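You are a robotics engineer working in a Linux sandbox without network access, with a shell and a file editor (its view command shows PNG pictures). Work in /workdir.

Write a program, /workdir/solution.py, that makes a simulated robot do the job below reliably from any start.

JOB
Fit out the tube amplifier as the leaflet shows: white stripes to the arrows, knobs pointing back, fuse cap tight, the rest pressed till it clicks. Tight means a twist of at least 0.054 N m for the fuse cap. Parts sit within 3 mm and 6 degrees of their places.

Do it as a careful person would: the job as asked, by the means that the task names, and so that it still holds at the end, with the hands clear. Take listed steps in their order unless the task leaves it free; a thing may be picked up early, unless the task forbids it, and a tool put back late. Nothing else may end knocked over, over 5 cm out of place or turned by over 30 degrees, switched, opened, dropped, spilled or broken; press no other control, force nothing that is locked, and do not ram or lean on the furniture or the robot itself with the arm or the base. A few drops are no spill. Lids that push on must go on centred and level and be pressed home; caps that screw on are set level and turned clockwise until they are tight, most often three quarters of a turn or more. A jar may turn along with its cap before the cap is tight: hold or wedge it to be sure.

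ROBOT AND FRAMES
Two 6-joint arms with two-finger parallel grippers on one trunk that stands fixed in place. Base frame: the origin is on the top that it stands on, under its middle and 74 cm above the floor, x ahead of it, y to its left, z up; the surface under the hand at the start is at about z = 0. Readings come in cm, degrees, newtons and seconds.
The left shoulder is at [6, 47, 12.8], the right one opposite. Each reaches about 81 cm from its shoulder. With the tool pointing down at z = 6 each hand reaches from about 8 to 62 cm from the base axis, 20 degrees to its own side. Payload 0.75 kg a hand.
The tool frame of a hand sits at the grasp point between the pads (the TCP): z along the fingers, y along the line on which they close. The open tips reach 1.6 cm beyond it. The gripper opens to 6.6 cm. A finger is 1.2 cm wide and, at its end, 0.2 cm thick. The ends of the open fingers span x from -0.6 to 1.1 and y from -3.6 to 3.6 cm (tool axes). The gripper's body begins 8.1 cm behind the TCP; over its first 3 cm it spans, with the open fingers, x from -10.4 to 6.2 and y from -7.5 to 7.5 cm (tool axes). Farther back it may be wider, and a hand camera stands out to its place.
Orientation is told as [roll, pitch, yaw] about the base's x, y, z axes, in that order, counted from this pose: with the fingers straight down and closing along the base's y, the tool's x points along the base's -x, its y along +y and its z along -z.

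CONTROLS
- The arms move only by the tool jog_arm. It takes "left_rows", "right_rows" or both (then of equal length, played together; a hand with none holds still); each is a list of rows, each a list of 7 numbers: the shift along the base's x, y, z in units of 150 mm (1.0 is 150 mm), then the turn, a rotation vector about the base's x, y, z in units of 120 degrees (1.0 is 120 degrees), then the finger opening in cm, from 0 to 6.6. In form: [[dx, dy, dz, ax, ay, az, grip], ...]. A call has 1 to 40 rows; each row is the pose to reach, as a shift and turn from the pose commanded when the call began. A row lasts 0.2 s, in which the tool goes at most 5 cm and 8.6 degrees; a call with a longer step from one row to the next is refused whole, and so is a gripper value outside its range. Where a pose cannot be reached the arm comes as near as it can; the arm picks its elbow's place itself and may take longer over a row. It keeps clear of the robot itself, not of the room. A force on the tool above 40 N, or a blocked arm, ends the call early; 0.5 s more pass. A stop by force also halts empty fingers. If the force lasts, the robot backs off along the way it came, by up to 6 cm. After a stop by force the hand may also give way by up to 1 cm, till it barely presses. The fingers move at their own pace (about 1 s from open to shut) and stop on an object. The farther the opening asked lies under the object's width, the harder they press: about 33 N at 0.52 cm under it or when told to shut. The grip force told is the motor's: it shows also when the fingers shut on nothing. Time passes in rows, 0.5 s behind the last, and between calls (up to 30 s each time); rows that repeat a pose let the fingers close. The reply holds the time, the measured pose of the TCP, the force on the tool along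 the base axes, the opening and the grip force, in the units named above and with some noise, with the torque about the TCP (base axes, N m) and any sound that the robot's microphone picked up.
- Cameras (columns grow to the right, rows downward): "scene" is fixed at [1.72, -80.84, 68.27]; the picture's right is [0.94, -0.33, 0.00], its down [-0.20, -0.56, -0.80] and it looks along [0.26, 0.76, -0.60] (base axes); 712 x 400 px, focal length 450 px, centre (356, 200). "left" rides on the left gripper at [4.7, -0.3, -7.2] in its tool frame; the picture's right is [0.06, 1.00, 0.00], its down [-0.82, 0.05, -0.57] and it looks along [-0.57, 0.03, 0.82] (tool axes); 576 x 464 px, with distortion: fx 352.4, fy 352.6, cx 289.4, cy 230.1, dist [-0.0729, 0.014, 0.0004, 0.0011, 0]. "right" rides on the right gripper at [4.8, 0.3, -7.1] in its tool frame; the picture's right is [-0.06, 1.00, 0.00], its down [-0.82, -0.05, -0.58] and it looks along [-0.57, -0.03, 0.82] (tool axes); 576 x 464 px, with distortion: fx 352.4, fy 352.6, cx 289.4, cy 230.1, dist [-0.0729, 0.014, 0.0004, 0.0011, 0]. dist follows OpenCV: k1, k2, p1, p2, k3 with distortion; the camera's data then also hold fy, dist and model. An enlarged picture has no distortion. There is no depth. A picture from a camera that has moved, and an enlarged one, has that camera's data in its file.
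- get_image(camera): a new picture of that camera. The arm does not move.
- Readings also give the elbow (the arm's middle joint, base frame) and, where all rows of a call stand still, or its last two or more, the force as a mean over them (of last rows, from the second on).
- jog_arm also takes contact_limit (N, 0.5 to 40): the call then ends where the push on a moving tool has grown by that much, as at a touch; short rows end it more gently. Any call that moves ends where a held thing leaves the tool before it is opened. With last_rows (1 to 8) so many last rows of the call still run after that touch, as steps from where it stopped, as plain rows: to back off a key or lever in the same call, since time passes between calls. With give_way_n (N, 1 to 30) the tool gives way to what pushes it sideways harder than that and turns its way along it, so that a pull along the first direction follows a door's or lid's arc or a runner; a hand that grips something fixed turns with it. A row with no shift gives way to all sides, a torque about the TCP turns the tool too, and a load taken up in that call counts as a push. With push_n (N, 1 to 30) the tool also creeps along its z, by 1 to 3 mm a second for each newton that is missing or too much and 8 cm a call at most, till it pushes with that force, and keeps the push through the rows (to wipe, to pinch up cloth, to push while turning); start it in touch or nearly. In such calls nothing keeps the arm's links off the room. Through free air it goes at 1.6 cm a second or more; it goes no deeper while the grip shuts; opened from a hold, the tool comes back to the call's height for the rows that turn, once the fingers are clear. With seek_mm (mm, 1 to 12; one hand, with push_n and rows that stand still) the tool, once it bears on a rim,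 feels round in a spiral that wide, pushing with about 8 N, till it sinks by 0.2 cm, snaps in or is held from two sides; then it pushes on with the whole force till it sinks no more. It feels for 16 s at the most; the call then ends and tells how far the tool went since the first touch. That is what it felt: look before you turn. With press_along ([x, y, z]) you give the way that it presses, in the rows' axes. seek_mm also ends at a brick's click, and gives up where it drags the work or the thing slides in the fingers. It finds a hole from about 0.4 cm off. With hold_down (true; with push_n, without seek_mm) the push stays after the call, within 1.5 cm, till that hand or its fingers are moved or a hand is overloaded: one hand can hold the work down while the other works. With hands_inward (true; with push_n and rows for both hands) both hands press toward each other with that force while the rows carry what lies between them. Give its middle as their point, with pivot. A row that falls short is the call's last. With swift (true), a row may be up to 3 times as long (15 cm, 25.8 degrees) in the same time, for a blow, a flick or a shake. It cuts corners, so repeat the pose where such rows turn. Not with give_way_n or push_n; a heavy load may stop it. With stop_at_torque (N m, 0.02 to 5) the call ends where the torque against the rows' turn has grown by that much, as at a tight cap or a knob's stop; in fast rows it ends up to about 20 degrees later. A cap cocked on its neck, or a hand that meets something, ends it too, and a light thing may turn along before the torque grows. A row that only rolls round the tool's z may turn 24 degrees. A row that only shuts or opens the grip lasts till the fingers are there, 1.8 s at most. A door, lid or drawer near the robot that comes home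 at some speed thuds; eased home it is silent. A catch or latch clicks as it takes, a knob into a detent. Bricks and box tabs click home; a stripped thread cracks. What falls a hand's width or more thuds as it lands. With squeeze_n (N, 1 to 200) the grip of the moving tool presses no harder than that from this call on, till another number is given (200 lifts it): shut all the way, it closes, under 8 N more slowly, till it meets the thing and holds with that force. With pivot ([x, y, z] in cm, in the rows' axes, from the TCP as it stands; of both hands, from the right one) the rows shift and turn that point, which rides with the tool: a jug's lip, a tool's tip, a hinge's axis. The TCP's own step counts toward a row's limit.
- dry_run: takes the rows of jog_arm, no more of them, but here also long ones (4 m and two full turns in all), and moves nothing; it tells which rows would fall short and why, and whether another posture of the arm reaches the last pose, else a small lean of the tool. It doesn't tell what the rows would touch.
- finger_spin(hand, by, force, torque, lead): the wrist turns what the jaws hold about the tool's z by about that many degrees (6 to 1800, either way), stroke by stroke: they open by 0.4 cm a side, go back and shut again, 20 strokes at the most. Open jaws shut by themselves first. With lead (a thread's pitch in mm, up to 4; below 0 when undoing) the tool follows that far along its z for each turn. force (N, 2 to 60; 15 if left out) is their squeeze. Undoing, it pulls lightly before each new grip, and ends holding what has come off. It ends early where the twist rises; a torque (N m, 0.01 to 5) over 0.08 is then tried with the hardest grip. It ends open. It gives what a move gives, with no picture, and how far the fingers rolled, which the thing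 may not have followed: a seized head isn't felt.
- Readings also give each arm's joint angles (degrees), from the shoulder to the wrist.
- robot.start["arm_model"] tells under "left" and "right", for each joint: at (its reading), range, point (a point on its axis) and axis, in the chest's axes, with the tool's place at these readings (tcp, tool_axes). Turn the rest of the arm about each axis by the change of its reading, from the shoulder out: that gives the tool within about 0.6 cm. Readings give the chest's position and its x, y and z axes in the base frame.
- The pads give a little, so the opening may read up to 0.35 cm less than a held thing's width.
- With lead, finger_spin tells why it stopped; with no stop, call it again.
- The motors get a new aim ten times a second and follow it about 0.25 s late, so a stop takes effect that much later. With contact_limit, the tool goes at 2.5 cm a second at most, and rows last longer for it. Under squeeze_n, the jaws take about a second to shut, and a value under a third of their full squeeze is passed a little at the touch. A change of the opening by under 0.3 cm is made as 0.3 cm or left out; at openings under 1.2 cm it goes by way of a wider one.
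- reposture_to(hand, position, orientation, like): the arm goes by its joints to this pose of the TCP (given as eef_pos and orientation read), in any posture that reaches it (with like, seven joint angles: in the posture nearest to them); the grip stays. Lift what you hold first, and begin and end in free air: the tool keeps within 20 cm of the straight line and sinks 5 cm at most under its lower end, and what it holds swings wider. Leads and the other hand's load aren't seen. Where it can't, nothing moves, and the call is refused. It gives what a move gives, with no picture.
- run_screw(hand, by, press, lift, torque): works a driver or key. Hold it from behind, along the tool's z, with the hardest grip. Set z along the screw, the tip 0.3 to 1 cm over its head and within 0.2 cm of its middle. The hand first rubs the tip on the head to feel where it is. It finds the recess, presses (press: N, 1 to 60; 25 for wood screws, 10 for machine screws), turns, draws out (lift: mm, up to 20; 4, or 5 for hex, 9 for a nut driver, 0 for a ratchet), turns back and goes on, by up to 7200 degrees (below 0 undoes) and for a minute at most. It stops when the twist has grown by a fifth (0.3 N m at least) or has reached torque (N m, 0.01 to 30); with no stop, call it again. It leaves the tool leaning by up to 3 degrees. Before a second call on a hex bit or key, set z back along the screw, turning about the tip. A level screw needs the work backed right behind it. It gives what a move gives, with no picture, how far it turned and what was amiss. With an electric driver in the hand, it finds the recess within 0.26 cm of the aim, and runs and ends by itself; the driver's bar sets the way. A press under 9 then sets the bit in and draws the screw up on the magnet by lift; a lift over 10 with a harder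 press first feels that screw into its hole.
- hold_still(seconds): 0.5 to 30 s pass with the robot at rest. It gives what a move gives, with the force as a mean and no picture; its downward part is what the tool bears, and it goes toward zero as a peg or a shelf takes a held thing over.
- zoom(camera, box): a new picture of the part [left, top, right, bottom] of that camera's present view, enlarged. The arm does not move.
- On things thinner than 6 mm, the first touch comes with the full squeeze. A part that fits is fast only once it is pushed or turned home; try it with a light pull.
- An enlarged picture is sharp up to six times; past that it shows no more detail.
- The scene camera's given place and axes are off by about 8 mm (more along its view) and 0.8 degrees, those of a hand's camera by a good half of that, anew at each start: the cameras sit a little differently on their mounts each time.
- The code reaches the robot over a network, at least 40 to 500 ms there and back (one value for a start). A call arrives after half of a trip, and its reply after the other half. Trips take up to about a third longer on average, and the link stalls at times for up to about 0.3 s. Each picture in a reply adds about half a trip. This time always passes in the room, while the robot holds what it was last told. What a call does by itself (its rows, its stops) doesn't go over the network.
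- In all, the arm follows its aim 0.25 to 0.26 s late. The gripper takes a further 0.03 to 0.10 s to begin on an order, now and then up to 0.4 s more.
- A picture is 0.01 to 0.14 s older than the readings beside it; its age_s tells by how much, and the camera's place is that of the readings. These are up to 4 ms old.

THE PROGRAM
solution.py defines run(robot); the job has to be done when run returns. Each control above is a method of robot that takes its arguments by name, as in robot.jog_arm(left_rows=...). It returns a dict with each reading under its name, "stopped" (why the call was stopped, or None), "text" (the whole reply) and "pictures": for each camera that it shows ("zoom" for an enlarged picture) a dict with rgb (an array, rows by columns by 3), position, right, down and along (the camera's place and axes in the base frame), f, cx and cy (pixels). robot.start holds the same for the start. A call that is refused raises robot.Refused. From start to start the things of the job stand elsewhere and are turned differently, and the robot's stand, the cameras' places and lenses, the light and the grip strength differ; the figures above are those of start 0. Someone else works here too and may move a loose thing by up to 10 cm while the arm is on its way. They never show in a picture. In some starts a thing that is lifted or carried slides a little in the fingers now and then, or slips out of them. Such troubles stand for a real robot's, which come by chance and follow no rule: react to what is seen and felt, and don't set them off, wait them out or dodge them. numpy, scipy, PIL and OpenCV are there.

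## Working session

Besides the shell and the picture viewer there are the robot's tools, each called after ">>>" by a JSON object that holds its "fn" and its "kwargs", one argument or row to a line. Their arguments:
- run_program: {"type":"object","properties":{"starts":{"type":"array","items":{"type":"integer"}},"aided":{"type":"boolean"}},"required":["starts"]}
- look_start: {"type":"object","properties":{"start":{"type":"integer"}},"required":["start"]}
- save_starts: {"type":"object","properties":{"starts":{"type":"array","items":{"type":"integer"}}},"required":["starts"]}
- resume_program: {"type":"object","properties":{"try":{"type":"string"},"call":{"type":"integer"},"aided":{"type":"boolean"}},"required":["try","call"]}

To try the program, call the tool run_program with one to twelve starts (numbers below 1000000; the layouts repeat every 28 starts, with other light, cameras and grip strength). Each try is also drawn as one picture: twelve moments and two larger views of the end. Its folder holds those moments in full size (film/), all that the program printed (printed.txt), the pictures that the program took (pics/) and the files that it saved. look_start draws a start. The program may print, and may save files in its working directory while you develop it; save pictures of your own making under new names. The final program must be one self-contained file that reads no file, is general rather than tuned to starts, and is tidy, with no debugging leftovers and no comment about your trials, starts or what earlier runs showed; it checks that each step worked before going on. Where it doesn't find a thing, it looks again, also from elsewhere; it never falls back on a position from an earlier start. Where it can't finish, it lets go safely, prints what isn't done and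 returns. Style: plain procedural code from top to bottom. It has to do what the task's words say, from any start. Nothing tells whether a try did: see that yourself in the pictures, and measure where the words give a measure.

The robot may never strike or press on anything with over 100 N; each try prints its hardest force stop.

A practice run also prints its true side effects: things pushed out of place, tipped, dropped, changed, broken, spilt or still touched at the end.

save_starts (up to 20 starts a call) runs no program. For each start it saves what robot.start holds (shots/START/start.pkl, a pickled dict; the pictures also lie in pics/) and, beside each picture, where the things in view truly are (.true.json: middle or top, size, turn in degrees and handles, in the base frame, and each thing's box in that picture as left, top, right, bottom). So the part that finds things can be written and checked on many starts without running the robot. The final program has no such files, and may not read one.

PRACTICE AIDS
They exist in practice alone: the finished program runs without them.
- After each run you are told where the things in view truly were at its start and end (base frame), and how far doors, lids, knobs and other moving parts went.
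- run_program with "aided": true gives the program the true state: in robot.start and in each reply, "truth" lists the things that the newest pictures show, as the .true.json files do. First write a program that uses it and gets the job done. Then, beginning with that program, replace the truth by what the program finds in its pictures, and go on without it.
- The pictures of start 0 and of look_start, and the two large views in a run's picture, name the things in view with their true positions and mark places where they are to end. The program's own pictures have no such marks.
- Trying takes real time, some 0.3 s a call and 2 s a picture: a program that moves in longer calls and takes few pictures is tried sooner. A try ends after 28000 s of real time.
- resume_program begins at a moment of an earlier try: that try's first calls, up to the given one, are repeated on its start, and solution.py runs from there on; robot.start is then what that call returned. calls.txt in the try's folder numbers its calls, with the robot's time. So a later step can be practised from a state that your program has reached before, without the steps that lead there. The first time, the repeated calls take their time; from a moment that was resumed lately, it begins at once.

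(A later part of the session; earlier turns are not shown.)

```bash
cd /workdir; cat src/11_planning.py src/12_handling.py
```

```text
# ---------------------------------------------------------------- choosing grasps
# A grasp is the tool's pose in the part's frame. Those of a kind form a grid: the height at which the
# pads meet the part, the tool's tilt away from coming down the axis, and its turn about the axis.

GRIP_HEIGHTS = {'capacitor': (2, 3.3, 4.6, 5.8), 'rectifier': (1.1, 5.7, 9.2), 'power': (1, 3.2, 4.8, 6.4),
                'preamp': (0.8, 1.6, 2.5, 3.4), 'shield': (0.9, 2.2, 3.6, 5), 'fuse': (0.4, 1.0, 1.6, 2.2, 2.8),
                'cap': (1.3, 2.1), 'jewel': (0.95,), 'knob': (1.5,)}
TILTS, TURNS = np.arange(-165, 181, 15) * DEG, np.arange(0, 360, 15) * DEG
SPARE = 1.2  # how much wider than a part the fingers open
BACK_OFF = 5.0  # from how far the fingers go straight up to a part
HOVER = 1.4  # how high over its first touch a part is measured
MOST_LEAN = {'cap': 10}  # degrees from the vertical at which a hand may fit a part
HAND_OVER_COST, HOPELESS = 2.5, 1000.0
SET_DOWN_COST = {kind: 6.0 if kind in ('cap', 'jewel', 'knob') else 14.0 for kind in OUTLINES}


def grasps_of(kind):
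    """All grasps of a kind, the widths that they grip, and how ill they suit the part itself."""
    if kind not in world['grasps']:
        height, tilt, azimuth = grid(GRIP_HEIGHTS[kind], TILTS, TURNS)
        radius = radius_at(kind, height)
        beyond = np.clip(radius - 0.45, 0.25, 0.8)
        grasps = turn(Z, azimuth) @ shift(0, 0, height) @ turn(Y, np.pi + tilt) @ shift(0, 0, beyond - FINGER_TIP)
        cost = np.zeros(len(grasps))
        for i in range(0, len(grasps), len(TURNS)):
            gap = gap_between(carry(grasps[i], gripper_balls(2 * radius[i])), part_balls(kind))
            body = gap_between(carry(grasps[i], BODY_BALLS), part_balls(kind))
            cost[i:i + len(TURNS)] = 0 if gap > -0.12 and body > 0.8 else HOPELESS
        world['grasps'][kind] = grasps, 2 * radius, cost
    return world['grasps'][kind]


def pinches_of(kind):
    """Shallow grasps for getting a part out of a tight spot, from the side or end to end, and their widths."""
    heights = outline(kind)[0]
    ends = (0.4, heights[-1] - 1.2) if kind in ('preamp', 'shield') else ()
    height, tilt, azimuth = grid(GRIP_HEIGHTS[kind] + ends, TILTS, np.arange(0, 360, 10) * DEG)
    grasps, widths = turn(Z, azimuth) @ shift(0, 0, height) @ turn(Y, np.pi + tilt), 2 * radius_at(kind, height)
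    if np.ptp(heights) < OPEN - 0.5:
        azimuth, side, aside = grid(np.arange(0, 360, 10) * DEG, (-90 * DEG, 90 * DEG), (-0.4, -0.2, 0, 0.2, 0.4))
        lengthwise = shift(*middle_of(kind)) @ turn(Z, azimuth) @ turn(X, side) @ shift(aside - 0.1, 0, 0)
        grasps, widths = np.vstack([grasps, lengthwise]), np.r_[widths, np.full(len(side), np.ptp(heights))]
    grasps = grasps @ shift(0, 0, 0.3 - FINGER_TIP)
    clear = gap_between(carry(grasps, BODY_BALLS), part_balls(kind)) > 0.8
    for width in np.unique(widths):
        clear[widths == width] &= gap_between(carry(grasps[widths == width], finger_balls(width)), part_balls(kind)) > -0.12
    return grasps[clear], widths[clear]


def reach_costs(hand, tools, openings, solids, moves, least_gap=0.12):
    """The cost of having the open hand at each tool pose and at each of the moves' (n, 3) offsets from it."""
    q, ok = joints_for(hand, tools)
    gap, margin = np.full(len(tools), 4.0), joint_margin(q)
    for move in [np.zeros(3)] + moves:
        moved, reached = joints_for(hand, shift(*move.T) @ tools)
        ok &= reached & (np.abs(moved - q).max(-1) < 45 * DEG)
        margin = np.minimum(margin, joint_margin(moved))
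        for opening in np.unique(openings[ok]):
            some = np.flatnonzero(ok & (openings == opening))
            gap[some] = np.minimum(gap[some], clearance(hand, moved[some], solids, opening, other=False))
        ok &= gap > least_gap
    awkward = np.maximum(1 - np.c_[margin, q[:, 2] - 30 * DEG, q[:, 4]] / np.radians((12, 25, 30)), 0).sum(1)
    for count, tried in enumerate(world['tried'], 1):
        awkward += 2 * count * np.exp(-np.square(difference(tried, tools) / np.repeat((0.6, 4), 3)).sum(-1))
    return np.where(ok & (margin > 2 * DEG), 0.4 / np.maximum(gap - least_gap + 0.12, 0.1) + 1.5 * awkward, HOPELESS)


def pick_costs(hand, tools, openings, solids, most_roll=0.3, least_gap=0.12):
    """The cost of taking a resting part up, or of setting one down, with each of the tool poses."""
    back, up = -tools[:, :3, Z], np.array([0, 0, 1.0])
    closing, lean = np.abs(tools[:, Z, Y]), angle_between(back, up)
    cost = np.full(len(tools), HOPELESS)
    some = (closing < most_roll) & (lean < 92 * DEG)
    if some.any():
        cost[some] = reach_costs(hand, tools[some], openings[some], solids, [2 * back[some], BACK_OFF * back[some], 4 * up], least_gap)
    return cost + 2 * closing + 0.5 * lean ** 2


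def fit_costs(hand, kind, tools, widths, solids):
    """The cost of bringing a part home with each of the tool poses."""
    back, up = -tools[:, :3, Z], np.array([0, 0, 1.0])
    lean = angle_between(back, up)
    cost = np.full(len(tools), HOPELESS)
    some = lean < MOST_LEAN.get(kind, 92) * DEG
    rise = (ENTRY[kind] + HOVER) * up
    if some.any():
        cost[some] = reach_costs(hand, tools[some], widths[some] + SPARE, solids, [rise / 2, rise, 3 * back[some]])
    return cost + 1.5 * lean ** 2


def crowding(grasp, width, grasps, widths):
    """The cost of passing a part from one grasp to each of the others."""
    giver, gap = carry(grasp, gripper_balls(width + SPARE / 2)), np.zeros(len(grasps))
    for other in np.unique(widths):
        gap[widths == other] = gap_between(carry(grasps[widths == other], gripper_balls(other + SPARE / 2)), giver)
    return np.where(gap > 0.3, HAND_OVER_COST + 0.8 / np.maximum(gap, 0.1), HOPELESS)


def passing_costs(kind):
    """The cost of passing a part from each of its grasps to each other one."""
    if kind not in world['passes']:
        grasps, widths, misfit = grasps_of(kind)
        costs = np.full((len(grasps), len(grasps)), HOPELESS, np.float16)
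        for first in np.flatnonzero(misfit == 0)[::len(TURNS)]:
            row = crowding(grasps[first], widths[first], grasps, widths).reshape(-1, len(TURNS))
            costs[first:first + len(TURNS)] = [np.roll(row, step, 1).ravel() for step in range(len(TURNS))]
        world['passes'] = {kind: costs}
    return world['passes'][kind]


def any_turn(costs):
    """For each grasp, the least cost of those that differ from it only by a turn about the part's axis."""
    return np.repeat(costs.reshape(-1, len(TURNS)).min(1), len(TURNS))


def costs_to_go(part, job):
    """For each hand and grasp, the least cost of getting the part home from there."""
    kind, solids = part['kind'], surroundings(without=[part])
    grasps, widths, misfit = grasps_of(kind)
    to_go = {hand: fit_costs(hand, kind, seat_of(job) @ grasps, widths, solids) + misfit for hand in HANDS}
    if kind not in MARKS:
        to_go = {hand: any_turn(to_go[hand]) for hand in HANDS}
    for _ in range(3):
        for hand in HANDS:
            useful = to_go[OTHER[hand]] < HOPELESS
            if useful.any():
                passed = (passing_costs(kind)[:, useful] + np.float32(to_go[OTHER[hand]][useful])).min(1)
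                to_go[hand] = np.minimum(to_go[hand], passed + misfit)
    return to_go


def meeting(giver, held, taken, kind, widths):
    """A pose in free air at which one hand can take a part over from the other, or None."""
    count, taker, solids = 2500, OTHER[giver], surroundings()
    poses = frame(Rotation.random(count, RANDOM).as_matrix(), RANDOM.uniform((18, -12, 18), (46, 12, 36), (count, 3)))
    poses = poses @ shift(*-middle_of(kind))
    stances = [(giver, held, widths[0]), (taker, taken, widths[1])]
    stances += [(hand, grasp @ shift(0, 0, -6), width) for hand, grasp, width in stances]
    q, ok = zip(*(joints_for(hand, poses @ grasp) for hand, grasp, _ in stances))
    q = np.array(q)
    ease = np.minimum(joint_margin(q).min(0), q[..., 4].min(0) - 15 * DEG)
    some = np.flatnonzero(np.all(ok, 0) & (ease > 4 * DEG) & (np.abs(q[:2] - q[2:]).max((0, 2)) < 40 * DEG))
    cost = 0.08 * poses[:, Z, 3] - 3 * np.minimum(ease, 20 * DEG) + 0.15 * length(q[:2] - REST).sum(0)
    some = some[np.argsort(cost[some])[:60]]
    if len(some) == 0:
        return None
    balls = [arm_balls(hand, joints[some], width + SPARE) for (hand, _, width), joints in zip(stances, q)]
    clear = gap_to_solids(carry(poses[some], part_balls(kind)), solids) > 2.5
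    for i, (hand, _, width) in enumerate(stances):
        clear &= clearance(hand, q[i][some], solids, width + SPARE, other=False) > 2
        clear &= gap_between(balls[i][:, -ARM_BALL_COUNT:], balls[1 - i % 2]) > 1.5
    return poses[some[clear][0]] if clear.any() else None


# ---------------------------------------------------------------- handling

PADS = np.array([0, 0, 1.0])  # where the fingers bear on a part, in the tool frame
NO_FURTHER = {'left': 0, 'right': 0}  # the costs to go where any grasp will do


def centred(in_tool):
    """A part's pose in the tool frame once the pads have squared it up between them."""
    axis, spot = in_tool[:3, Z], apply(in_tool, (0, 0, apply(inverse(in_tool), PADS)[Z]))
    if abs(axis[Y]) > 0.7:
        return in_tool
    square = nudge(np.r_[np.cross(axis, unit(axis * (1, 0, 1))), 0, 0, 0])
    return shift(spot[X], 0, spot[Z]) @ square @ shift(*-spot) @ in_tool


def reach_for(hand, pose):
    q = joints_for(hand, pose)[0]
    if joint_margin(q) < -3 * DEG:
        raise Setback(f'the {hand} arm does not reach there')
    travel(hand, q)


def ease_to(hand, goal, stride=0.8):
    """Go a short way in a straight line and settle there; meeting anything is a setback."""
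    if glide(hand, goal, stride)['stopped']:
        raise Setback(f'the {hand} hand was stopped on its way')
    settle(hand, goal)


def close_on(hand, part, grasp, width, spare=SPARE):
    """Go up to a part, make sure of its pose with the hand's own camera, and shut the fingers on it."""
    kind, pose = part['kind'], pose_of(part)
    world['tried'].append(pose @ grasp)
    set_fingers(hand, width + SPARE)
    reach_for(hand, pose @ grasp @ shift(0, 0, -BACK_OFF))
    picture = take_picture(hand, apply(pose, middle_of(kind)), size_of(kind) + 1)
    pose = pose_of(part)
    freedom = free_on_top(0.1) if part['holder'] is None else free_in_fingers(tool_pose(part['holder']), 0.05)
    seen, fit = fit_edges(kind, pose, [picture], freedom, surroundings(without=[part]))
    print('  relook', round(fit, 2), difference(pose, seen)[3:].round(2))  # DEBUG
    if fit < 0.4:
        raise Setback(f'the {kind} is not where it was')
    try:
        if spare < SPARE:
            set_fingers(hand, width + spare)
        ease_to(hand, seen @ grasp @ shift(0, 0, -2.5))
        ease_to(hand, seen @ grasp)
        held = set_fingers(hand, 0)
        if not max(width - 0.6, width / 2) < held < width + 0.6:
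            raise Setback(f'the fingers shut to {held:.1f} cm, which is not the {kind}')
    except Setback:
        set_fingers(hand, width + spare)
        glide(hand, seen @ grasp @ shift(0, 0, -BACK_OFF))
        raise
    part.update(holder=hand, width=held, mark_seen=False, in_tool=centred(inverse(tool_pose(hand)) @ seen))


def let_go(hand, back=BACK_OFF):
    """Open the fingers a little and draw them back along themselves."""
    set_fingers(hand, world[hand]['width'] + SPARE)
    glide(hand, tool_pose(hand) @ shift(0, 0, -back), stride=1.0)


def best_pick(kind, pose, solids, to_go=NO_FURTHER):
    """The least cost of getting a resting part home, and the hand, grasp, width and spare opening to begin with."""
    grasps, widths, misfit = grasps_of(kind)
    choices = []
    for hand in HANDS:
        costs = pick_costs(hand, pose @ grasps, widths + SPARE, solids) + np.minimum(to_go[hand], misfit + SET_DOWN_COST[kind])
        choices.append((costs.min(), hand, grasps[costs.argmin()], widths[costs.argmin()], SPARE))
    if min(choice[0] for choice in choices) > SET_DOWN_COST[kind] + 2:
        grasps, widths = pinches_of(kind)
        for hand in HANDS:
            costs = pick_costs(hand, pose @ grasps, widths + SPARE / 2, solids, 0.55, -0.15) + SET_DOWN_COST[kind] + 2
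            choices.append((costs.min(), hand, grasps[costs.argmin()], widths[costs.argmin()], SPARE / 2))
    return min(choices, key=lambda choice: choice[0])


def pick_up(part, to_go=NO_FURTHER):
    cost, hand, *grip = best_pick(part['kind'], part['pose'], surroundings(without=[part]), to_go)
    if cost >= HOPELESS:
        raise Setback(f"there is no way to take the {part['kind']}")
    print('  pick', hand, describe(grip[0]), grip[2], cost.round(1))  # DEBUG
    rest(OTHER[hand])
    close_on(hand, part, *grip)
    glide(hand, shift(0, 0, 4) @ tool_pose(hand), stride=0.8)


def set_down(part, to_go=NO_FURTHER):
    """Lay a held part on a free spot of the table, so that it is easy to take anew."""
    kind, hand, solids, count = part['kind'], part['holder'], surroundings(), 4000
    spots = TABLE_SPOTS[(np.abs(TABLE_SPOTS[:, :2] - (28, 0)) < (22, 32)).all(1)]
    spots = spots[gap_at(spots + (0, 0, 1), solids) > min(size_of(kind) + 1.5, 3.9)]
    rests = rest_poses(kind)
    headings, spins = turn(Z, RANDOM.uniform(0, 2 * np.pi, (2, count)))
    poses = shift(*RANDOM.choice(spots, count).T) @ headings @ RANDOM.choice(rests, count) @ spins
    poses = poses[gap_to_solids(carry(poses, part_balls(kind)), solids) > 1.5]
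    costs = pick_costs(hand, poses @ inverse(part['in_tool']), np.full(len(poses), part['width'] + SPARE), solids, 0.55)
    costs += 4 * ~usual(kind, poses)
    some = np.argsort(costs + 0.05 * np.abs(poses[:, Y, 3]) + RANDOM.uniform(0, 1, len(poses)))[:16]
    if costs[some].min() >= HOPELESS:
        raise Setback(f'there is no place to set the {kind} down')
    solids += [solid for job in JOBS for solid in part_solids(job[0], seat_of(job))]
    pose = poses[min(some, key=lambda i: costs[i] + min(best_pick(kind, poses[i], solids, to_go)[0], 100))]
    print('  set down', pose[:3, 3], pose[Z, Z].round(1))  # DEBUG
    rest(OTHER[hand])
    reach_for(hand, shift(0, 0, 4) @ pose @ inverse(part['in_tool']))
    measure_held(part)
    ease_to(hand, over(part, pose, 0.8))
    press(hand, over(part, pose, 0), apply(part['in_tool'], middle_of(kind)), 7)
    ease_off(hand)
    part.update(holder=None, pose=pose)
    let_go(hand)


def taking_costs(part, to_go):
    """The cost of getting a held part home through the other hand, for each grasp of that hand."""
    grasps, widths, _ = grasps_of(part['kind'])
    return crowding(inverse(part['in_tool']), part['width'], grasps, widths) + to_go[OTHER[part['holder']]]


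def hand_over(part, to_go):
    """Pass a held part to the other hand; tells whether there was a way to."""
    kind, giver = part['kind'], part['holder']
    taker, (grasps, widths, _) = OTHER[giver], grasps_of(kind)
    for measured in (False, True):
        costs = taking_costs(part, to_go)
        for best in np.argsort(costs)[:12]:
            place = meeting(giver, inverse(part['in_tool']), grasps[best], kind, (part['width'], widths[best]))
            if place is not None and costs[best] < HOPELESS:
                break
        else:
            return False
        rest(taker)
        reach_for(giver, place @ inverse(part['in_tool']))
        if not measured:
            measure_held(part)
    print('  pass', taker, describe(grasps[best]), costs[best].round(1), place[:3, 3].round())  # DEBUG
    close_on(taker, part, grasps[best], widths[best])
    let_go(giver, 6)
    rest(giver)
    return True


def show_mark(part):
    """Hold a part up in free air with its mark towards the other hand's camera, and measure it there."""
    kind, hand = part['kind'], part['holder']
    for azimuth, roll in zip(RANDOM.normal(0, 20 * DEG, 20), RANDOM.uniform(0, 2 * np.pi, 20)):
        viewer = cameras_looking(middle_of(kind), 20, 70 * DEG, azimuth, roll) @ inverse(world[OTHER[hand]]['mount'])
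        place = meeting(hand, inverse(part['in_tool']), viewer, kind, (part['width'], OPEN))
        if place is not None:
            reach_for(hand, place @ inverse(part['in_tool']))
            measure_held(part)
            break
    if not part['mark_seen']:
        part['in_tool'] = part['in_tool'] @ turn(Z, 100 * DEG)


def best_seat(part, job):
    """The cost of fitting a held part as it is held, and its seat, turned to suit the arm where that is free."""
    kind = part['kind']
    seats = seat_of(job) @ turn(Z, np.zeros(1) if kind in MARKS else TURNS)
    costs = fit_costs(part['holder'], kind, seats @ inverse(part['in_tool']), np.full(len(seats), part['width']), surroundings())
    return costs.min(), seats[costs.argmin()]


def bring_over(part, job):
    """Get a part into a hand that can fit it and hold it, measured, over its seat; gives the seat."""
    kind, to_go = part['kind'], costs_to_go(part, job)
    for _ in range(8):
        if part['holder'] is None:
            measure_resting(part)
            pick_up(part, to_go)
        cost, seat = best_seat(part, job)
        passing, setting_down = taking_costs(part, to_go).min(), SET_DOWN_COST[kind]
        if cost < min(passing, setting_down):
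            planned = over(part, seat, ENTRY[kind] + HOVER)
            print('  hover', part['holder'], cost.round(1), (joints_for(part['holder'], planned)[0] / DEG).round())  # DEBUG
            rest(OTHER[part['holder']])
            reach_for(part['holder'], planned)
            measure_held(part)
            change = difference(planned, over(part, seat, ENTRY[kind] + HOVER))
            if kind in MARKS and not part['mark_seen']:
                show_mark(part)
            elif length(change[:3]) < 12 * DEG and length(change[3:]) < 0.8:
                return seat
        elif passing > setting_down or not hand_over(part, to_go):
            set_down(part, to_go)
    raise Setback(f'no grasp of the {kind} that would fit it has come about')
```

```bash
cd /workdir; cat src/13_seating.py src/14_job.py; cat dev/wrap.py
```

```text
# ---------------------------------------------------------------- seating

STANDS = {'capacitor': 0.75, 'rectifier': 0.75, 'power': 0.75, 'preamp': 0.4, 'shield': 3.0, 'jewel': 0.5,
          'knob': 0.85}  # how high over its seat a part can be let go without toppling
NECK_TOP, THREAD_START, THREAD_PITCH = 1.15, 0.45, 0.14  # of the fuse holder, over the cap's seat
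CAP_WIDTH, CAP_GRIP = 2.26, 3.4  # the TCP is this high over the cap's foot while it is turned
TIGHT_TWIST = 0.11  # N m beyond free turning: twice what the job asks, for the readings' noise


def over(part, seat, height, aside=(0, 0)):
    """The tool pose that holds a part over its seat."""
    return shift(*aside, height) @ seat @ inverse(part['in_tool'])


def lower_end(part):
    return np.array([0, 0, outline(part['kind'])[0][0]])


def from_seat(part, seat):
    """How far the lower end of a part is from where it is to be."""
    return apply(pose_of(part), lower_end(part)) - apply(seat, lower_end(part))


def press(hand, home, point, most, until=-0.8):
    """Push a point of the tool straight down towards where a pose puts it; once it bears, it may slide sideways.

    It stops at a click, at the force `most` or at the height `until`, and leaves the push on.
    """
    arm = world[hand]
    trace = []  # DEBUG
    for _ in range(45):
        now = apply(tool_pose(hand), point)
        off, push = now - apply(home, point), arm['force'][Z]
        trace.append(f'{off[Z]:.2f}:{push:.0f}' + ('' if length(off[:2]) < 0.1 else f'({length(off[:2]):.2f})'))  # DEBUG
        if world['clicked'] or push > most or off[Z] < until:
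            break
        step, more = np.clip((off[Z] - until) / 4, 0.25, 0.8), 0.0
        if push > 4:
            home, step, more = shift(*off[:2], 0) @ home, 0.06, 2.5
        strain = arm['strain'] + strain_for(hand, now, np.array([0, 0, -more]))
        if jog(hand, [joints_for(hand, shift(0, 0, off[Z] - step) @ home)[0]] * REST_ROWS, strain)['cut_short']:
            break
    print('  ', ' '.join(trace), 'CLICK' * world['clicked'])  # DEBUG


def ease_off(hand):
    jog(hand, [world[hand]['q']] * 2 * REST_ROWS)


def find_way_in(part, seat, entry):
    """Dab a held part down at the likeliest spots not yet tried; tells whether it sinks in instead of landing on a rim."""
    hand, end = part['holder'], apply(part['in_tool'], lower_end(part))
    spots = np.c_[(*grid(np.arange(-0.4, 0.41, 0.04), np.arange(-0.4, 0.41, 0.04)),)]
    caught = np.exp(-(length(spots[:, None] - spots) / 0.12) ** 2)
    belief = (1 + (length(spots) / 0.13) ** 2) ** -2
    for miss in world['misses']:
        belief *= 1 - 0.5 * np.exp(-(length(spots - miss) / 0.12) ** 2)
    for _ in range(3):
        aside = spots[(caught @ belief).argmax()]
        settle(hand, over(part, seat, entry + 0.25, aside), end)
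        press(hand, over(part, seat, 0, aside), end, 7, entry - 0.4)
        off = from_seat(part, seat)
        print('     dab', aside, off)  # DEBUG
        if off[Z] < entry - 0.25:
            return True
        ease_off(hand)
        if from_seat(part, seat)[Z] < entry - 0.25:
            return True
        world['misses'].append(off[:2])
        belief *= 1 - 0.85 * np.exp(-(length(spots - off[:2]) / 0.12) ** 2)
        glide(hand, over(part, seat, entry + 0.25, off[:2]))
    return False


def enter(part, job):
    """Bring a part over its seat and into the seat's mouth, measuring it anew after a few misses; gives the seat."""
    mouths = (ENTRY['cap'], NECK_TOP) if job[0] == 'cap' else (ENTRY[job[0]],)
    for _ in range(4):
        seat = bring_over(part, job)
        checkpoint(f'hover{JOBS.index(job)}')  # DEBUG
        if all(find_way_in(part, seat, entry) for entry in mouths):
            return seat
        glide(part['holder'], over(part, seat, mouths[0] + HOVER, from_seat(part, seat)[:2]), stride=0.8)
    raise Setback(f'the {job[0]} does not find its way in')


def push_in(part, seat, most, until=-0.8):
    """Go on down with a part that has found its way in."""
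    home = over(part, seat, 0, from_seat(part, seat)[:2])
    press(part['holder'], home, apply(part['in_tool'], lower_end(part)), most, until)
    ease_off(part['holder'])


def press_on_top(part):
    """Press a part that stands loose in its seat home with the fingertips."""
    kind = part['kind']
    opening = {'shield': 1.7, 'jewel': 0}.get(kind, 0.8)
    heights, radii = outline(kind)
    top = apply(part['pose'], (0, 0, heights[radii >= opening / 2].max()))
    tilt, azimuth = grid(np.arange(-45, 46, 15) * DEG, TURNS)
    corner = np.c_[0.1 - 0.55 * np.sign(tilt), 0 * tilt, np.full(len(tilt), FINGER_TIP)]
    tools = shift(*top) @ turn(Z, azimuth) @ turn(Y, np.pi + tilt) @ shift(*-corner.T)
    rises = [np.array([0, 0, rise]) for rise in (-0.5, 3.0)]
    costs = np.array([reach_costs(hand, tools, 0 * tilt + opening, surroundings(without=[part]), rises) + 4 * tilt ** 2 for hand in HANDS])
    side, best = np.unravel_index(costs.argmin(), costs.shape)
    if costs[side, best] >= HOPELESS:
        raise Setback(f'there is no way to press on the {kind}')
    hand = HANDS[side]
    world['tried'].append(tools[best])
    print('  top', hand, round(tilt[best] / DEG), costs[side, best].round(1))  # DEBUG
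    rest(OTHER[hand])
    reach_for(hand, shift(0, 0, 3) @ tools[best])
    set_fingers(hand, opening)
    ease_to(hand, shift(0, 0, 0.7) @ tools[best])
    press(hand, tools[best], corner[best], 37, -1.3)
    ease_off(hand)
    glide(hand, shift(0, 0, 3) @ tools[best])


def press_home(part, seat):
    """Push a held part in till it clicks, or at least till it stands by itself."""
    kind = part['kind']
    push_in(part, seat, 29)
    if not world['clicked']:
        measure_held(part)
        off = from_seat(part, seat)
        print('  no click at', off)  # DEBUG
        if off[Z] > STANDS[kind] or length(off[:2]) > 0.4 or pose_of(part)[Z, Z] < 0.95:
            raise Setback(f'the {kind} stops {length(off):.1f} cm from its seat')


def lower_in(part, seat):
    """Lower the fuse into its holder, or the cap onto the holder's neck."""
    until, highest = (0.15, 0.8) if part['kind'] == 'fuse' else (THREAD_START - 0.1, THREAD_START + 0.3)
    push_in(part, seat, 5.5, until)
    if from_seat(part, seat)[Z] > highest:
        raise Setback(f"the {part['kind']} sticks on its way in")


def free_stroke(hand, part, seat):
    """Joint positions, 8 degrees of the wrist apart, for the longest turn that a hand can give the cap."""
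    q = joints_for(hand, seat @ shift(0, 0, CAP_GRIP) @ FINGERS_DOWN @ world[hand]['fingers'])[0]
    q = np.c_[np.tile(q[:5], (41, 1)), np.arange(-160, 161, 8) * DEG]
    free = (joint_margin(q) > 2 * DEG) & (clearance(hand, q, surroundings([part]), CAP_WIDTH + SPARE, other=False) > 0.3)
    runs = np.split(np.arange(len(q)), np.flatnonzero(np.diff(free)) + 1)
    return q[max((run[free[run]] for run in runs), key=len)[:17]]


def twist(hand, steps, limit, sink):
    """Grip the cap and turn it clockwise step by step till the twist passes a limit; gives the twists felt."""
    if abs(set_fingers(hand, 0, squeeze_n=15) - CAP_WIDTH) > 0.5:
        raise Setback('the cap is not between the fingers')
    start, twists = joints_for(hand, shift(0, 0, -sink) @ tool_pose(hand))[0], []
    for step in range(steps):
        rolls = np.outer(step + np.array([1 / 3, 2 / 3, 1, 1, 1]), (0, 0, 0, 0, 0, 16 * DEG))
        reply = jog(hand, list(start + rolls))
        twists.append(-np.dot(reply[hand + '_ft_torque'], tool_pose(hand)[:3, Z]))
        if twists[-1] > limit or length(world[hand]['force']) > 22 or reply['cut_short']:
            break
    print('  twist', np.round(twists, 2), world[hand]['force'], end=' ')  # DEBUG
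    set_fingers(hand, CAP_WIDTH + SPARE, squeeze_n=200)
    return twists


def tighten(part, seat):
    """Turn the cap down, stroke by stroke, until two strokes running meet a twist well over that of free turning."""
    hand, stroke = max(((hand, free_stroke(hand, part, seat)) for hand in HANDS), key=lambda choice: len(choice[1]))
    if len(stroke) < 3:
        raise Setback('there is no room to turn the cap')
    start, rise = tool_pose(hand, stroke[0]), np.clip(from_seat(part, seat)[Z], 0, THREAD_START)
    rest(OTHER[hand])
    set_fingers(hand, CAP_WIDTH + SPARE)
    reach_for(hand, shift(0, 0, 3) @ start)
    free, stiff, turned = [], 0, 0
    while stiff < 2 and turned < 7:
        ease_to(hand, shift(0, 0, max(rise - THREAD_PITCH * turned, 0)) @ start)
        limit = np.median(free or [0.1]) + TIGHT_TWIST
        twists = twist(hand, (len(stroke) - 1) // 2, limit, 0.15 if turned < 0.5 else 0)
        print(truth_of(dict(part, pose=seat)))  # DEBUG
        stiff = (stiff + 1 if len(twists) < 3 else 1) if twists[-1] > limit else 0
        free += twists[:-1]
        turned += len(twists) * 16 / 360
    glide(hand, shift(0, 0, 3) @ tool_pose(hand))
    if stiff < 2:
        raise Setback('the cap does not get tight')


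# ---------------------------------------------------------------- the job

ATTEMPTS = 5


def loose_parts():
    return [part for part in world['parts'] if part['job'] is None]


def held_parts():
    return [part for part in world['parts'] if part['holder'] is not None]


def choose_part(kind):
    """Of the loose parts of a kind, the one that is held or else the easiest to take."""
    loose = [part for part in loose_parts() if part['kind'] == kind]
    if not loose:
        raise Setback(f'no loose {kind} is to be seen')
    return min(loose, key=lambda part: -1 if part['holder'] else best_pick(kind, part['pose'], surroundings([part]))[0])


def clear_the_way(job):
    """Move aside any loose part that could no longer be taken once the job's part stands in its seat."""
    for part in loose_parts():
        kind, solids = part['kind'], surroundings([part])
        later = solids + part_solids(job[0], seat_of(job))
        if best_pick(kind, part['pose'], later)[0] >= HOPELESS > best_pick(kind, part['pose'], solids)[0]:
            print('  clearing', kind)  # DEBUG
            measure_resting(part)
            pick_up(part)
            set_down(part)


def put_in(job):
    """Fetch a part for a job and leave it in its seat."""
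    for part in held_parts():
        if part['kind'] != job[0]:
            set_down(part)
    if not held_parts():
        clear_the_way(job)
    part = choose_part(job[0])
    seat = enter(part, job)
    (press_home if job[0] in STANDS else lower_in)(part, seat)
    hand = part['holder']
    part.update(holder=None, pose=seat if world['clicked'] or job[0] == 'fuse' else pose_of(part), job=job)
    let_go(hand, 3)
    return part


def make_fast(part):
    """Get a part that stands in its seat all the way home, and make sure of it."""
    kind, seat = part['kind'], seat_of(part['job'])
    if kind == 'cap':
        tighten(part, seat)
        part['pose'] = seat
    if kind in ('fuse', 'cap'):
        measure_standing(part, seat)
        if from_seat(part, seat)[Z] > 0.3:
            raise Setback(f'the {kind} stands too high')
    for _ in range(3 if kind in STANDS else 0):
        if not world['clicked']:
            measure_standing(part, seat)
            press_on_top(part)
    if kind in STANDS and not world['clicked']:
        raise Setback(f'the {kind} does not click')
    if kind == 'knob':
        part['pose'] = seat
        measure_standing(part, seat)
    part['pose'] = seat


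def do_job(job):
    make_fast(next((part for part in world['parts'] if part['job'] == job), None) or put_in(job))


def come_free():
    """Take the push off both hands and draw them away from whatever they were working on."""
    for hand in HANDS:
        ease_off(hand)
        holding = load_of(hand) is not None
        if not holding and world[hand]['grip'] == 0:
            set_fingers(hand, world[hand]['width'] + SPARE, squeeze_n=200)
        moves = shift(0, 0, np.array([7, 4, 2])) @ tool_pose(hand) if holding else tool_pose(hand) @ shift(0, 0, np.array([-4, -2]))
        q, ok = joints_for(hand, moves)
        gaps = clearance(hand, np.vstack([world[hand]['q'], q]), surroundings(), load=load_of(hand))
        if gaps[0] < 1.5 and (ok & (gaps[1:] > gaps[0])).any():
            glide(hand, moves[np.argmax(np.where(ok, gaps[1:], -9))], stride=0.8)


def recover(job, setbacks):
    """Try on with a part that is still held, or set it down to begin afresh; else take stock of the table."""
    come_free()
    if held_parts():
        if setbacks % 2 == 0:
            set_down(held_parts()[0])
    elif all(part['job'] != job for part in world['parts']):
        survey(photograph_table(scatter=6))


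def get_ready(setbacks):
    if setbacks:
        come_free()
    overview = photograph_table(scatter=6 if setbacks else 0)
    if not world['calibrated']:
        calibrate_on_chassis(overview)
    survey(overview)


def persist(name, step):
    """Take a step, again after each setback; tells whether it has worked."""
    for setbacks in range(ATTEMPTS):
        print('==', name, setbacks)  # DEBUG
        try:
            step(setbacks)
            return True
        except (Setback, world['robot'].Refused) as setback:
            print(f'{name}: {setback}')
    return False


def finish(setbacks):
    come_free()
    for part in held_parts():
        set_down(part)
    for hand in HANDS:
        rest(hand)


def run(robot):
    begin(robot)
    left_to_do = list(JOBS)

    def next_job(setbacks):
        if setbacks:
            recover(left_to_do[0], setbacks)
        do_job(left_to_do[0])

    if persist('getting ready', get_ready):
        checkpoint('job0')  # DEBUG
        while left_to_do and persist(left_to_do[0][0], next_job):
            left_to_do.pop(0)
            world.update(clicked=False, tried=[], misses=[])
            checkpoint(f'job{len(JOBS) - len(left_to_do)}')  # DEBUG
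    persist('letting go', finish)
    print('Not done: ' + ', '.join(kind for kind, _, _ in left_to_do) if left_to_do else 'All parts are fitted.')


# ======== development harness ========
import pickle, time, traceback, os
np.set_printoptions(precision=2, suppress=True, linewidth=200)
LOG=[]; NOTES={}
def _strip(r): return {k:({c:{a:b for a,b in p.items() if a!='rgb'} for c,p in v.items()} if k=='pictures' else v) for k,v in r.items()}
class Proxy:
    def __init__(s,robot):
        s._r=robot; s.start=robot.start; s.Refused=robot.Refused; LOG.append(('start',{},_strip(robot.start))); s.truth={}
        s._note(robot.start)
    def _note(s,r): s.last=r
    def __getattr__(s,name):
        def call(**kw):
            try: r=getattr(s._r,name)(**kw)
            except s.Refused as e:
                print('REFUSED',name,str(e)[:300]); LOG.append((name,kw,str(e))); raise
            LOG.append((name,kw,_strip(r))); s._note(r)
            if name not in('get_image','zoom','dry_run'):
                extra=[l for l in r['text'].split('\n') if l.strip() and not l.startswith(('left_','right_','chest','time_s','right joints','left joints','stops so far','stopped in'))]
                if extra or r['stopped']: print(f'  [{len(LOG)-1} {name}]',r['stopped'],' | '.join(extra)[:400])
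            return r
        return call
def _clean(x):
    if isinstance(x,dict): return {k:_clean(v) for k,v in x.items() if k not in('robot','plan','marks') and not (isinstance(v,np.ndarray) and v.size>20000)}
    if isinstance(x,(list,tuple)): return [_clean(v) for v in x]
    return x
_main=globals().get('experiment') or run
import builtins, resource, copy
_out=[]; EPISODES=[]; _open=[]
def print(*a,**k):
    if not _out: _out.append(open('debug.txt','w',buffering=1))
    builtins.print(*a,**k,file=_out[0])
def _hook(name):
    f=globals()[name]
    def g(*a,**k):
        e=dict(name=name,call=len(LOG)-1,pictures=[],state=_clean(({k:v for k,v in world.items() if k not in('passes','grasps','marks')},a)),error=None)
        e['index']=[i for i,p in enumerate(world['parts']) if any(p is x for x in a)]; EPISODES.append(e); _open.append(e)
        if name=='survey': e['state']=(e['state'][0],None); e['pictures']=[_bare(p) for p in a[0]]
        try: return f(*a,**k)
        except Setback as x: e['error']=str(x); raise
        finally: _open.pop(); e['after']=_clean(world['parts']); e['end']=len(LOG)-1
    globals()[name]=g
def _bare(p): return copy.deepcopy({k:v for k,v in p.items() if k not in('rgb','robot')})
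for _n in('measure_resting','measure_held','measure_standing','close_on','survey'): _hook(_n)
_take=take_picture
def take_picture(*a):
    p=_take(*a); p['call']=len(LOG)-1
    if _open: _open[-1]['pictures'].append(_bare(p))
    return p
def run(robot):
    t=time.process_time()
    try: _main(Proxy(robot))
    except Exception: print(traceback.format_exc()[-1500:]); builtins.print(traceback.format_exc()[-500:])
    finally:
        pickle.dump((LOG,_clean(world),_clean(NOTES)),open('log.pkl','wb')); pickle.dump(EPISODES,open('episodes.pkl','wb'))
        print('calls',len(LOG),'cpu %.0f'%(time.process_time()-t)); L=open('debug.txt').read().split('\n')
        builtins.print(' | '.join(l[:70] for l in L if l[:1].isalpha() and not l.startswith(('checkpoint','left [','right [','calib')))[-500:],'rss',resource.getrusage(0).ru_maxrss//1000)
BASE=[0]
def checkpoint(name):
    W=_clean({k:v for k,v in world.items() if k not in('passes','grasps')}); n=len(LOG)-1+BASE[0]
    pickle.dump((n,W),open(f'cp_{name}.pkl','wb')); print(f'checkpoint {name} call {n}')
def restore(robot,path):
    n,W=pickle.load(open('/workdir/runs/'+path,'rb')); BASE[0]=n
    world.clear(); world.update(W); world.update(robot=robot,marks=deck_marks(draw_deck()),passes={},grasps={})
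    for h in HANDS: world[h]['lens']['rgb']=np.zeros((464,576,3),np.uint8)
    for h in HANDS: world[h].setdefault('strain',np.zeros(6)); world[h].setdefault('told_shift',np.zeros(3))
    world.setdefault('clicks',0); world.setdefault('tried',[])
    for p in world['parts']:
        if p['holder']: p.setdefault('width',world[p['holder']]['width'])
    take_readings(robot.start)
TRUE={'capacitor':'filter','rectifier':'brown','power':'black','preamp':'small','shield':'tube shield','cap':'fuse cap','jewel':'pilot','knob':'pointer','fuse':'glass fuse'}
def truth_of(part):
    """true middle (calibrated frame) minus believed, tilt, yaw - from the last reply with truth"""
    ch=None; hit=None
    for e in LOG[::-1]:
        if not isinstance(e[2],dict): continue
        for t in e[2].get('truth') or []:
            if 'chassis' in t['name'] and ch is None: ch=t
        if hit is None:
            c=[t for t in e[2].get('truth') or [] if t['name'].startswith(TRUE[part['kind']])]
            if c: hit=c
        if ch and hit: break
    if not(ch and hit): return None
    W=world['chassis']@shift(-.1,.3,0)@inverse(shift(*ch['centre'][:2],0)@turn(Z,ch['yaw']*DEG)); mid=apply(pose_of(part),middle_of(part['kind']))
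    t=min(hit,key=lambda t:length(apply(W,t['centre'])-mid))
    return f"{(apply(W,t['centre'])-mid).round(2)} t{t['tilt']} y{t['yaw']:.0f}"
def state(part,seat,tag=''):
    h=part['holder']; p=inverse(seat)@pose_of(part); r=LOG[-1][2]
    print(f'{tag} pos {p[:3,3]} rot {(rotation_vector(p)/DEG).round(1)} F {world[h]["force"]@seat[:3,:3]} w {world[h]["width"]}')
def dif(a,b): return (difference(a,b)/[DEG,DEG,DEG,1,1,1]).round(2)
def describe(G):
    p=apply(G,(0,0,1.)); return f'h{p[2]:.1f}/t{np.arccos(-G[2,2])/DEG:.0f}/a{(heading(G[:3,1])/DEG-90)%360:.0f}'+('/end' if abs(G[2,1])>.7 else '')
```

```bash
cd /workdir; for s in 58 60 68; do echo "#### $s"; awk '/== shield/{p=1} /== fuse/{p=0} p' runs/040_start$s/debug.txt | cut -c1-260 | head -60; done
```

```text
#### 58
== shield 0
  rest fit 0.7 [-0.09  0.04  0.02] t90 y148
  pick right h3.5/t45/a0 1.2 2.6
  relook 0.78 [-0.16 -0.06  0.04]
  hover right 1.3 [ 79.  38.  55. -45.  79.  86.]
  held 0.69 None [ 0.54 -0.74 -0.04 -0.01  0.03  0.05] [ 0.36 -0.05  0.07] t1 y-179
checkpoint hover6 call 605
   6.08:1(0.13) 5.61:0(0.18) 5.13:0(0.17) 
     dab [-0. -0.] [ 0.02 -0.17  5.13]
  [626 jog_arm] None heard: snap
   5.13:0 4.11:-0(0.16) 3.30:1(0.14) 2.57:2(0.14) 1.61:1(0.18) 1.05:1(0.21) 0.75:4(0.25) 0.74:10(0.21) 0.78:10 0.13:3(0.15) 0.05:13(0.18) 0.02:16 0.04:14 -0.01:20 0.01:17 -0.09:25(0.14) CLICK
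checkpoint job7 call 629
== shield 0
  rest fit 0.69 [-0.07  0.05 -0.05] t90 y-158
  pick right h4.8/t30/a180 1.2 3.5
  relook 0.8 [-0.34  0.04  0.  ]
  hover right 0.8 [ 73.  33.  56. -31.  89. -91.]
  held 0.67 None [ 0.52 -0.67 -0.14  0.32  0.08 -0.18] [0.03 0.03 0.05] t0 y166
checkpoint hover7 call 663
   6.09:-2 5.43:-1(0.16) 5.25:-0(0.21) 
     dab [-0. -0.] [-0.02 -0.21  5.25]
   5.25:-0 4.70:2 3.97:-1(0.15) 3.22:2(0.11) 2.34:2 1.44:1 0.91:2 0.80:9(0.11) 0.81:8 0.80:11 0.78:11 0.77:20 0.75:23 0.74:24 0.73:27 0.54:30 
  held 0.65 None [-0.03 -2.17  0.36  0.11 -0.05  0.23] [0.05 0.09 0.  ] t0 y166
  no click at [-0.01 -0.19  0.8 ]
  stands 0.56 [ -1.15  -1.32 165.27  -0.25  -0.05   0.75] [ 0.22 -0.    0.05] t1 y167
  top right 0 0.7
   0.71:-0 0.16:-1 0.13:1(0.30) -0.03:-0 -0.05:11 -0.02:10 -0.02:12 -0.03:17 -0.04:17(0.10) -0.05:17 -0.05:22 -0.05:22 -0.06:26 -0.06:31 -0.06:33 -0.06:39 
  stands 0.67 [  0.71   0.98 165.27  -0.15   0.01   0.11] [ 0.23  0.06 -0.01] t0 y161
shield: there is no way to press on the shield
== shield 1
  stands 0.58 [ -0.23   0.11 165.27  -0.04  -0.02   0.02] [0.16 0.13 0.08] t0 y161
shield: there is no way to press on the shield
== shield 2
  stands 0.63 [ -0.37   0.27 165.27  -0.08   0.06   0.15] [ 0.21  0.04 -0.05] t0 y161
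shield: there is no way to press on the shield
== shield 3
  stands 0.66 [  0.     0.78 165.27  -0.07   0.06   0.13] [ 0.19  0.02 -0.03] t0 y161
shield: there is no way to press on the shield
== shield 4
  stands 0.64 [ -0.34   0.49 165.27  -0.07   0.05   0.17] [ 0.2   0.03 -0.07] t0 y161
shield: there is no way to press on the shield
== letting go 0
Not done: shield, fuse, cap, jewel, knob, knob
calls 779 cpu 59
#### 60
== shield 0
  rest fit 0.76 [-0.08  0.08  0.02] t90 y-12
  pick right h4.9/t45/a0 1.2 2.9
  relook 0.75 [ 0.07 -0.01 -0.01]
  hover right 1.6 [63. 31. 65. -0. 41.  6.]
  held 0.78 None [ 0.05 -0.67 -0.07  0.08  0.04 -0.01] [ 0.16 -0.    0.07] t2 y-120
checkpoint hover6 call 670
   5.95:-0 5.54:0(0.19) 5.24:-0 
     dab [-0. -0.] [-0.06 -0.08  5.24]
   5.24:-0 4.40:1 3.38:2 2.44:2 1.55:2 0.78:6(0.12) 0.77:2 0.76:7 0.77:10 0.75:15 0.74:19 0.70:23 0.69:26 0.68:28 0.67:30 
  held 0.69 None [ 0.76 -1.14 -0.18  0.13  0.07  0.05] [ 0.15  0.05 -0.  ] t1 y-121
  no click at [-0.08 -0.08  0.7 ]
  stands 0.71 [   0.03    0.11 -120.43   -0.05    0.04    0.11] [ 0.14  0.07 -0.01] t0 y-108
shield: there is no way to press on the shield
== shield 1
  stands 0.73 [   0.28   -0.58 -120.43   -0.01    0.      0.13] [ 0.13  0.08 -0.03] t0 y-108
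shield: there is no way to press on the shield
== shield 2
  stands 0.77 [   0.14   -0.53 -120.43    0.01    0.07    0.14] [ 0.11  0.02 -0.04] t0 y-108
shield: there is no way to press on the shield
== shield 3
  stands 0.75 [   0.14   -0.36 -120.43    0.      0.03    0.14] [ 0.11  0.06 -0.04] t0 y-108
shield: there is no way to press on the shield
== shield 4
  stands 0.75 [   0.18   -0.31 -120.43   -0.      0.04    0.15] [ 0.11  0.05 -0.05] t0 y-108
shield: there is no way to press on the shield
== letting go 0
Not done: shield, shield, fuse, cap, jewel, knob, knob
calls 745 cpu 67
#### 68
== shield 0
  rest fit 0.66 [ 0.24 -0.08 -0.  ] t90 y-105
  pick right h0.9/t90/a180 1.2 3.9
  relook 0.72 [ 0.    0.01 -0.04]
  held 0.78 None [-0.11 -0.06  0.15 -0.    0.09 -0.  ] [0.02 0.07 0.02] t67 y-93
  pass left h4.8/t0/a90 3.2 [40. -2. 18.]
  relook 0.83 [-0.07 -0.01  0.15]
  hover left 0.4 [-60.  23.  66.   1.  92. -78.]
  held 0.72 None [ 0.09 -0.04 -0.04 -0.05  0.   -0.07] [ 0.13  0.02 -0.01] t0 y106
checkpoint hover6 call 774
   6.02:1 5.46:-0(0.20) 5.10:0(0.22) 
     dab [-0. -0.] [-0.16  0.16  5.1 ]
   5.10:0 3.93:0 3.12:-0 2.36:1 1.47:1 0.76:2 0.74:12 0.74:13 0.74:13 0.75:16 0.73:24 0.72:20 0.71:25 0.59:26 0.00:26 -0.48:24 -1.30:23(0.15) 
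  held 0.56 None [-0.26 -1.68 -0.1   0.14 -0.05 -0.06] [0.13 0.14 2.11] t0 y107
  no click at [-0.04  0.19 -1.11]
  stands 0.55 [ -1.04   1.16 105.06   0.1    0.18  -1.49] [0.03 0.06 2.29] t1 y106
shield: there is no way to press on the shield
== shield 1
  stands 0.56 [ -1.46   0.55 105.05   0.13   0.19  -1.43] [0.03 0.05 2.23] t1 y106
shield: there is no way to press on the shield
== shield 2
  stands 0.54 [ -0.59  -0.08 105.05   0.13   0.21  -1.36] [0.02 0.09 2.16] t1 y106
shield: there is no way to press on the shield
== shield 3
  stands 0.54 [ -1.62  -1.29 105.04   0.19   0.21  -1.67] [0.03 0.1  2.47] t1 y106
shield: there is no way to press on the shield
== shield 4
  stands 0.54 [ -0.18   0.77 105.06   0.04   0.21  -1.85] [0.07 0.06 2.65] t1 y106
shield: there is no way to press on the shield
== letting go 0
Not done: shield, shield, fuse, cap, jewel, knob, knob
calls 850 cpu 68
```

```bash
cd /workdir; ls dev
```

```text
build.sh
closeups.pkl
data.py
dl.py
e1.py
e10.py
e11.py
e12.py
e13.py
e14.py
e2.py
e3.py
e4.py
e5.py
e6.py
e7.py
e8.py
e9.py
ed.py
ep.py
fake.py
fit.pkl
fit2.pkl
keepedge.pkl
keepout.pkl
kin.py
lags.pkl
lay.py
lib.py
lib0.py
mont.py
mt.py
plot.py
reepisode.py
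res.pkl
series.pkl
sfm.pkl
sfm.py
sfm2.pkl
sfm3.pkl
t1.py
t10.py
t11.py
t12.py
t13.py
t14.py
t15.py
t16.py
t17.py
t18.py
t19.py
t2.py
t20.py
t21.py
t22.py
t23.py
t24.py
t25.py
t26.py
t27.py
t28.py
t29.py
t3.py
t30.py
t31.py
t32.py
t33.py
t34.py
t35.py
t36.py
t37.py
t38.py
t39.py
t4.py
t40.py
t41.py
t42.py
t43.py
t44.py
t45.py
t46.py
t47.py
t48.py
t49.py
t5.py
t50.py
t51.py
t52.py
t53.py
t54.py
t55.py
t56.py
t57.py
t58.py
t6.py
t7.py
t8.py
t9.py
tl.py
truthworld.py
viz.py
wrap.py
x2.py
xlib.py
```

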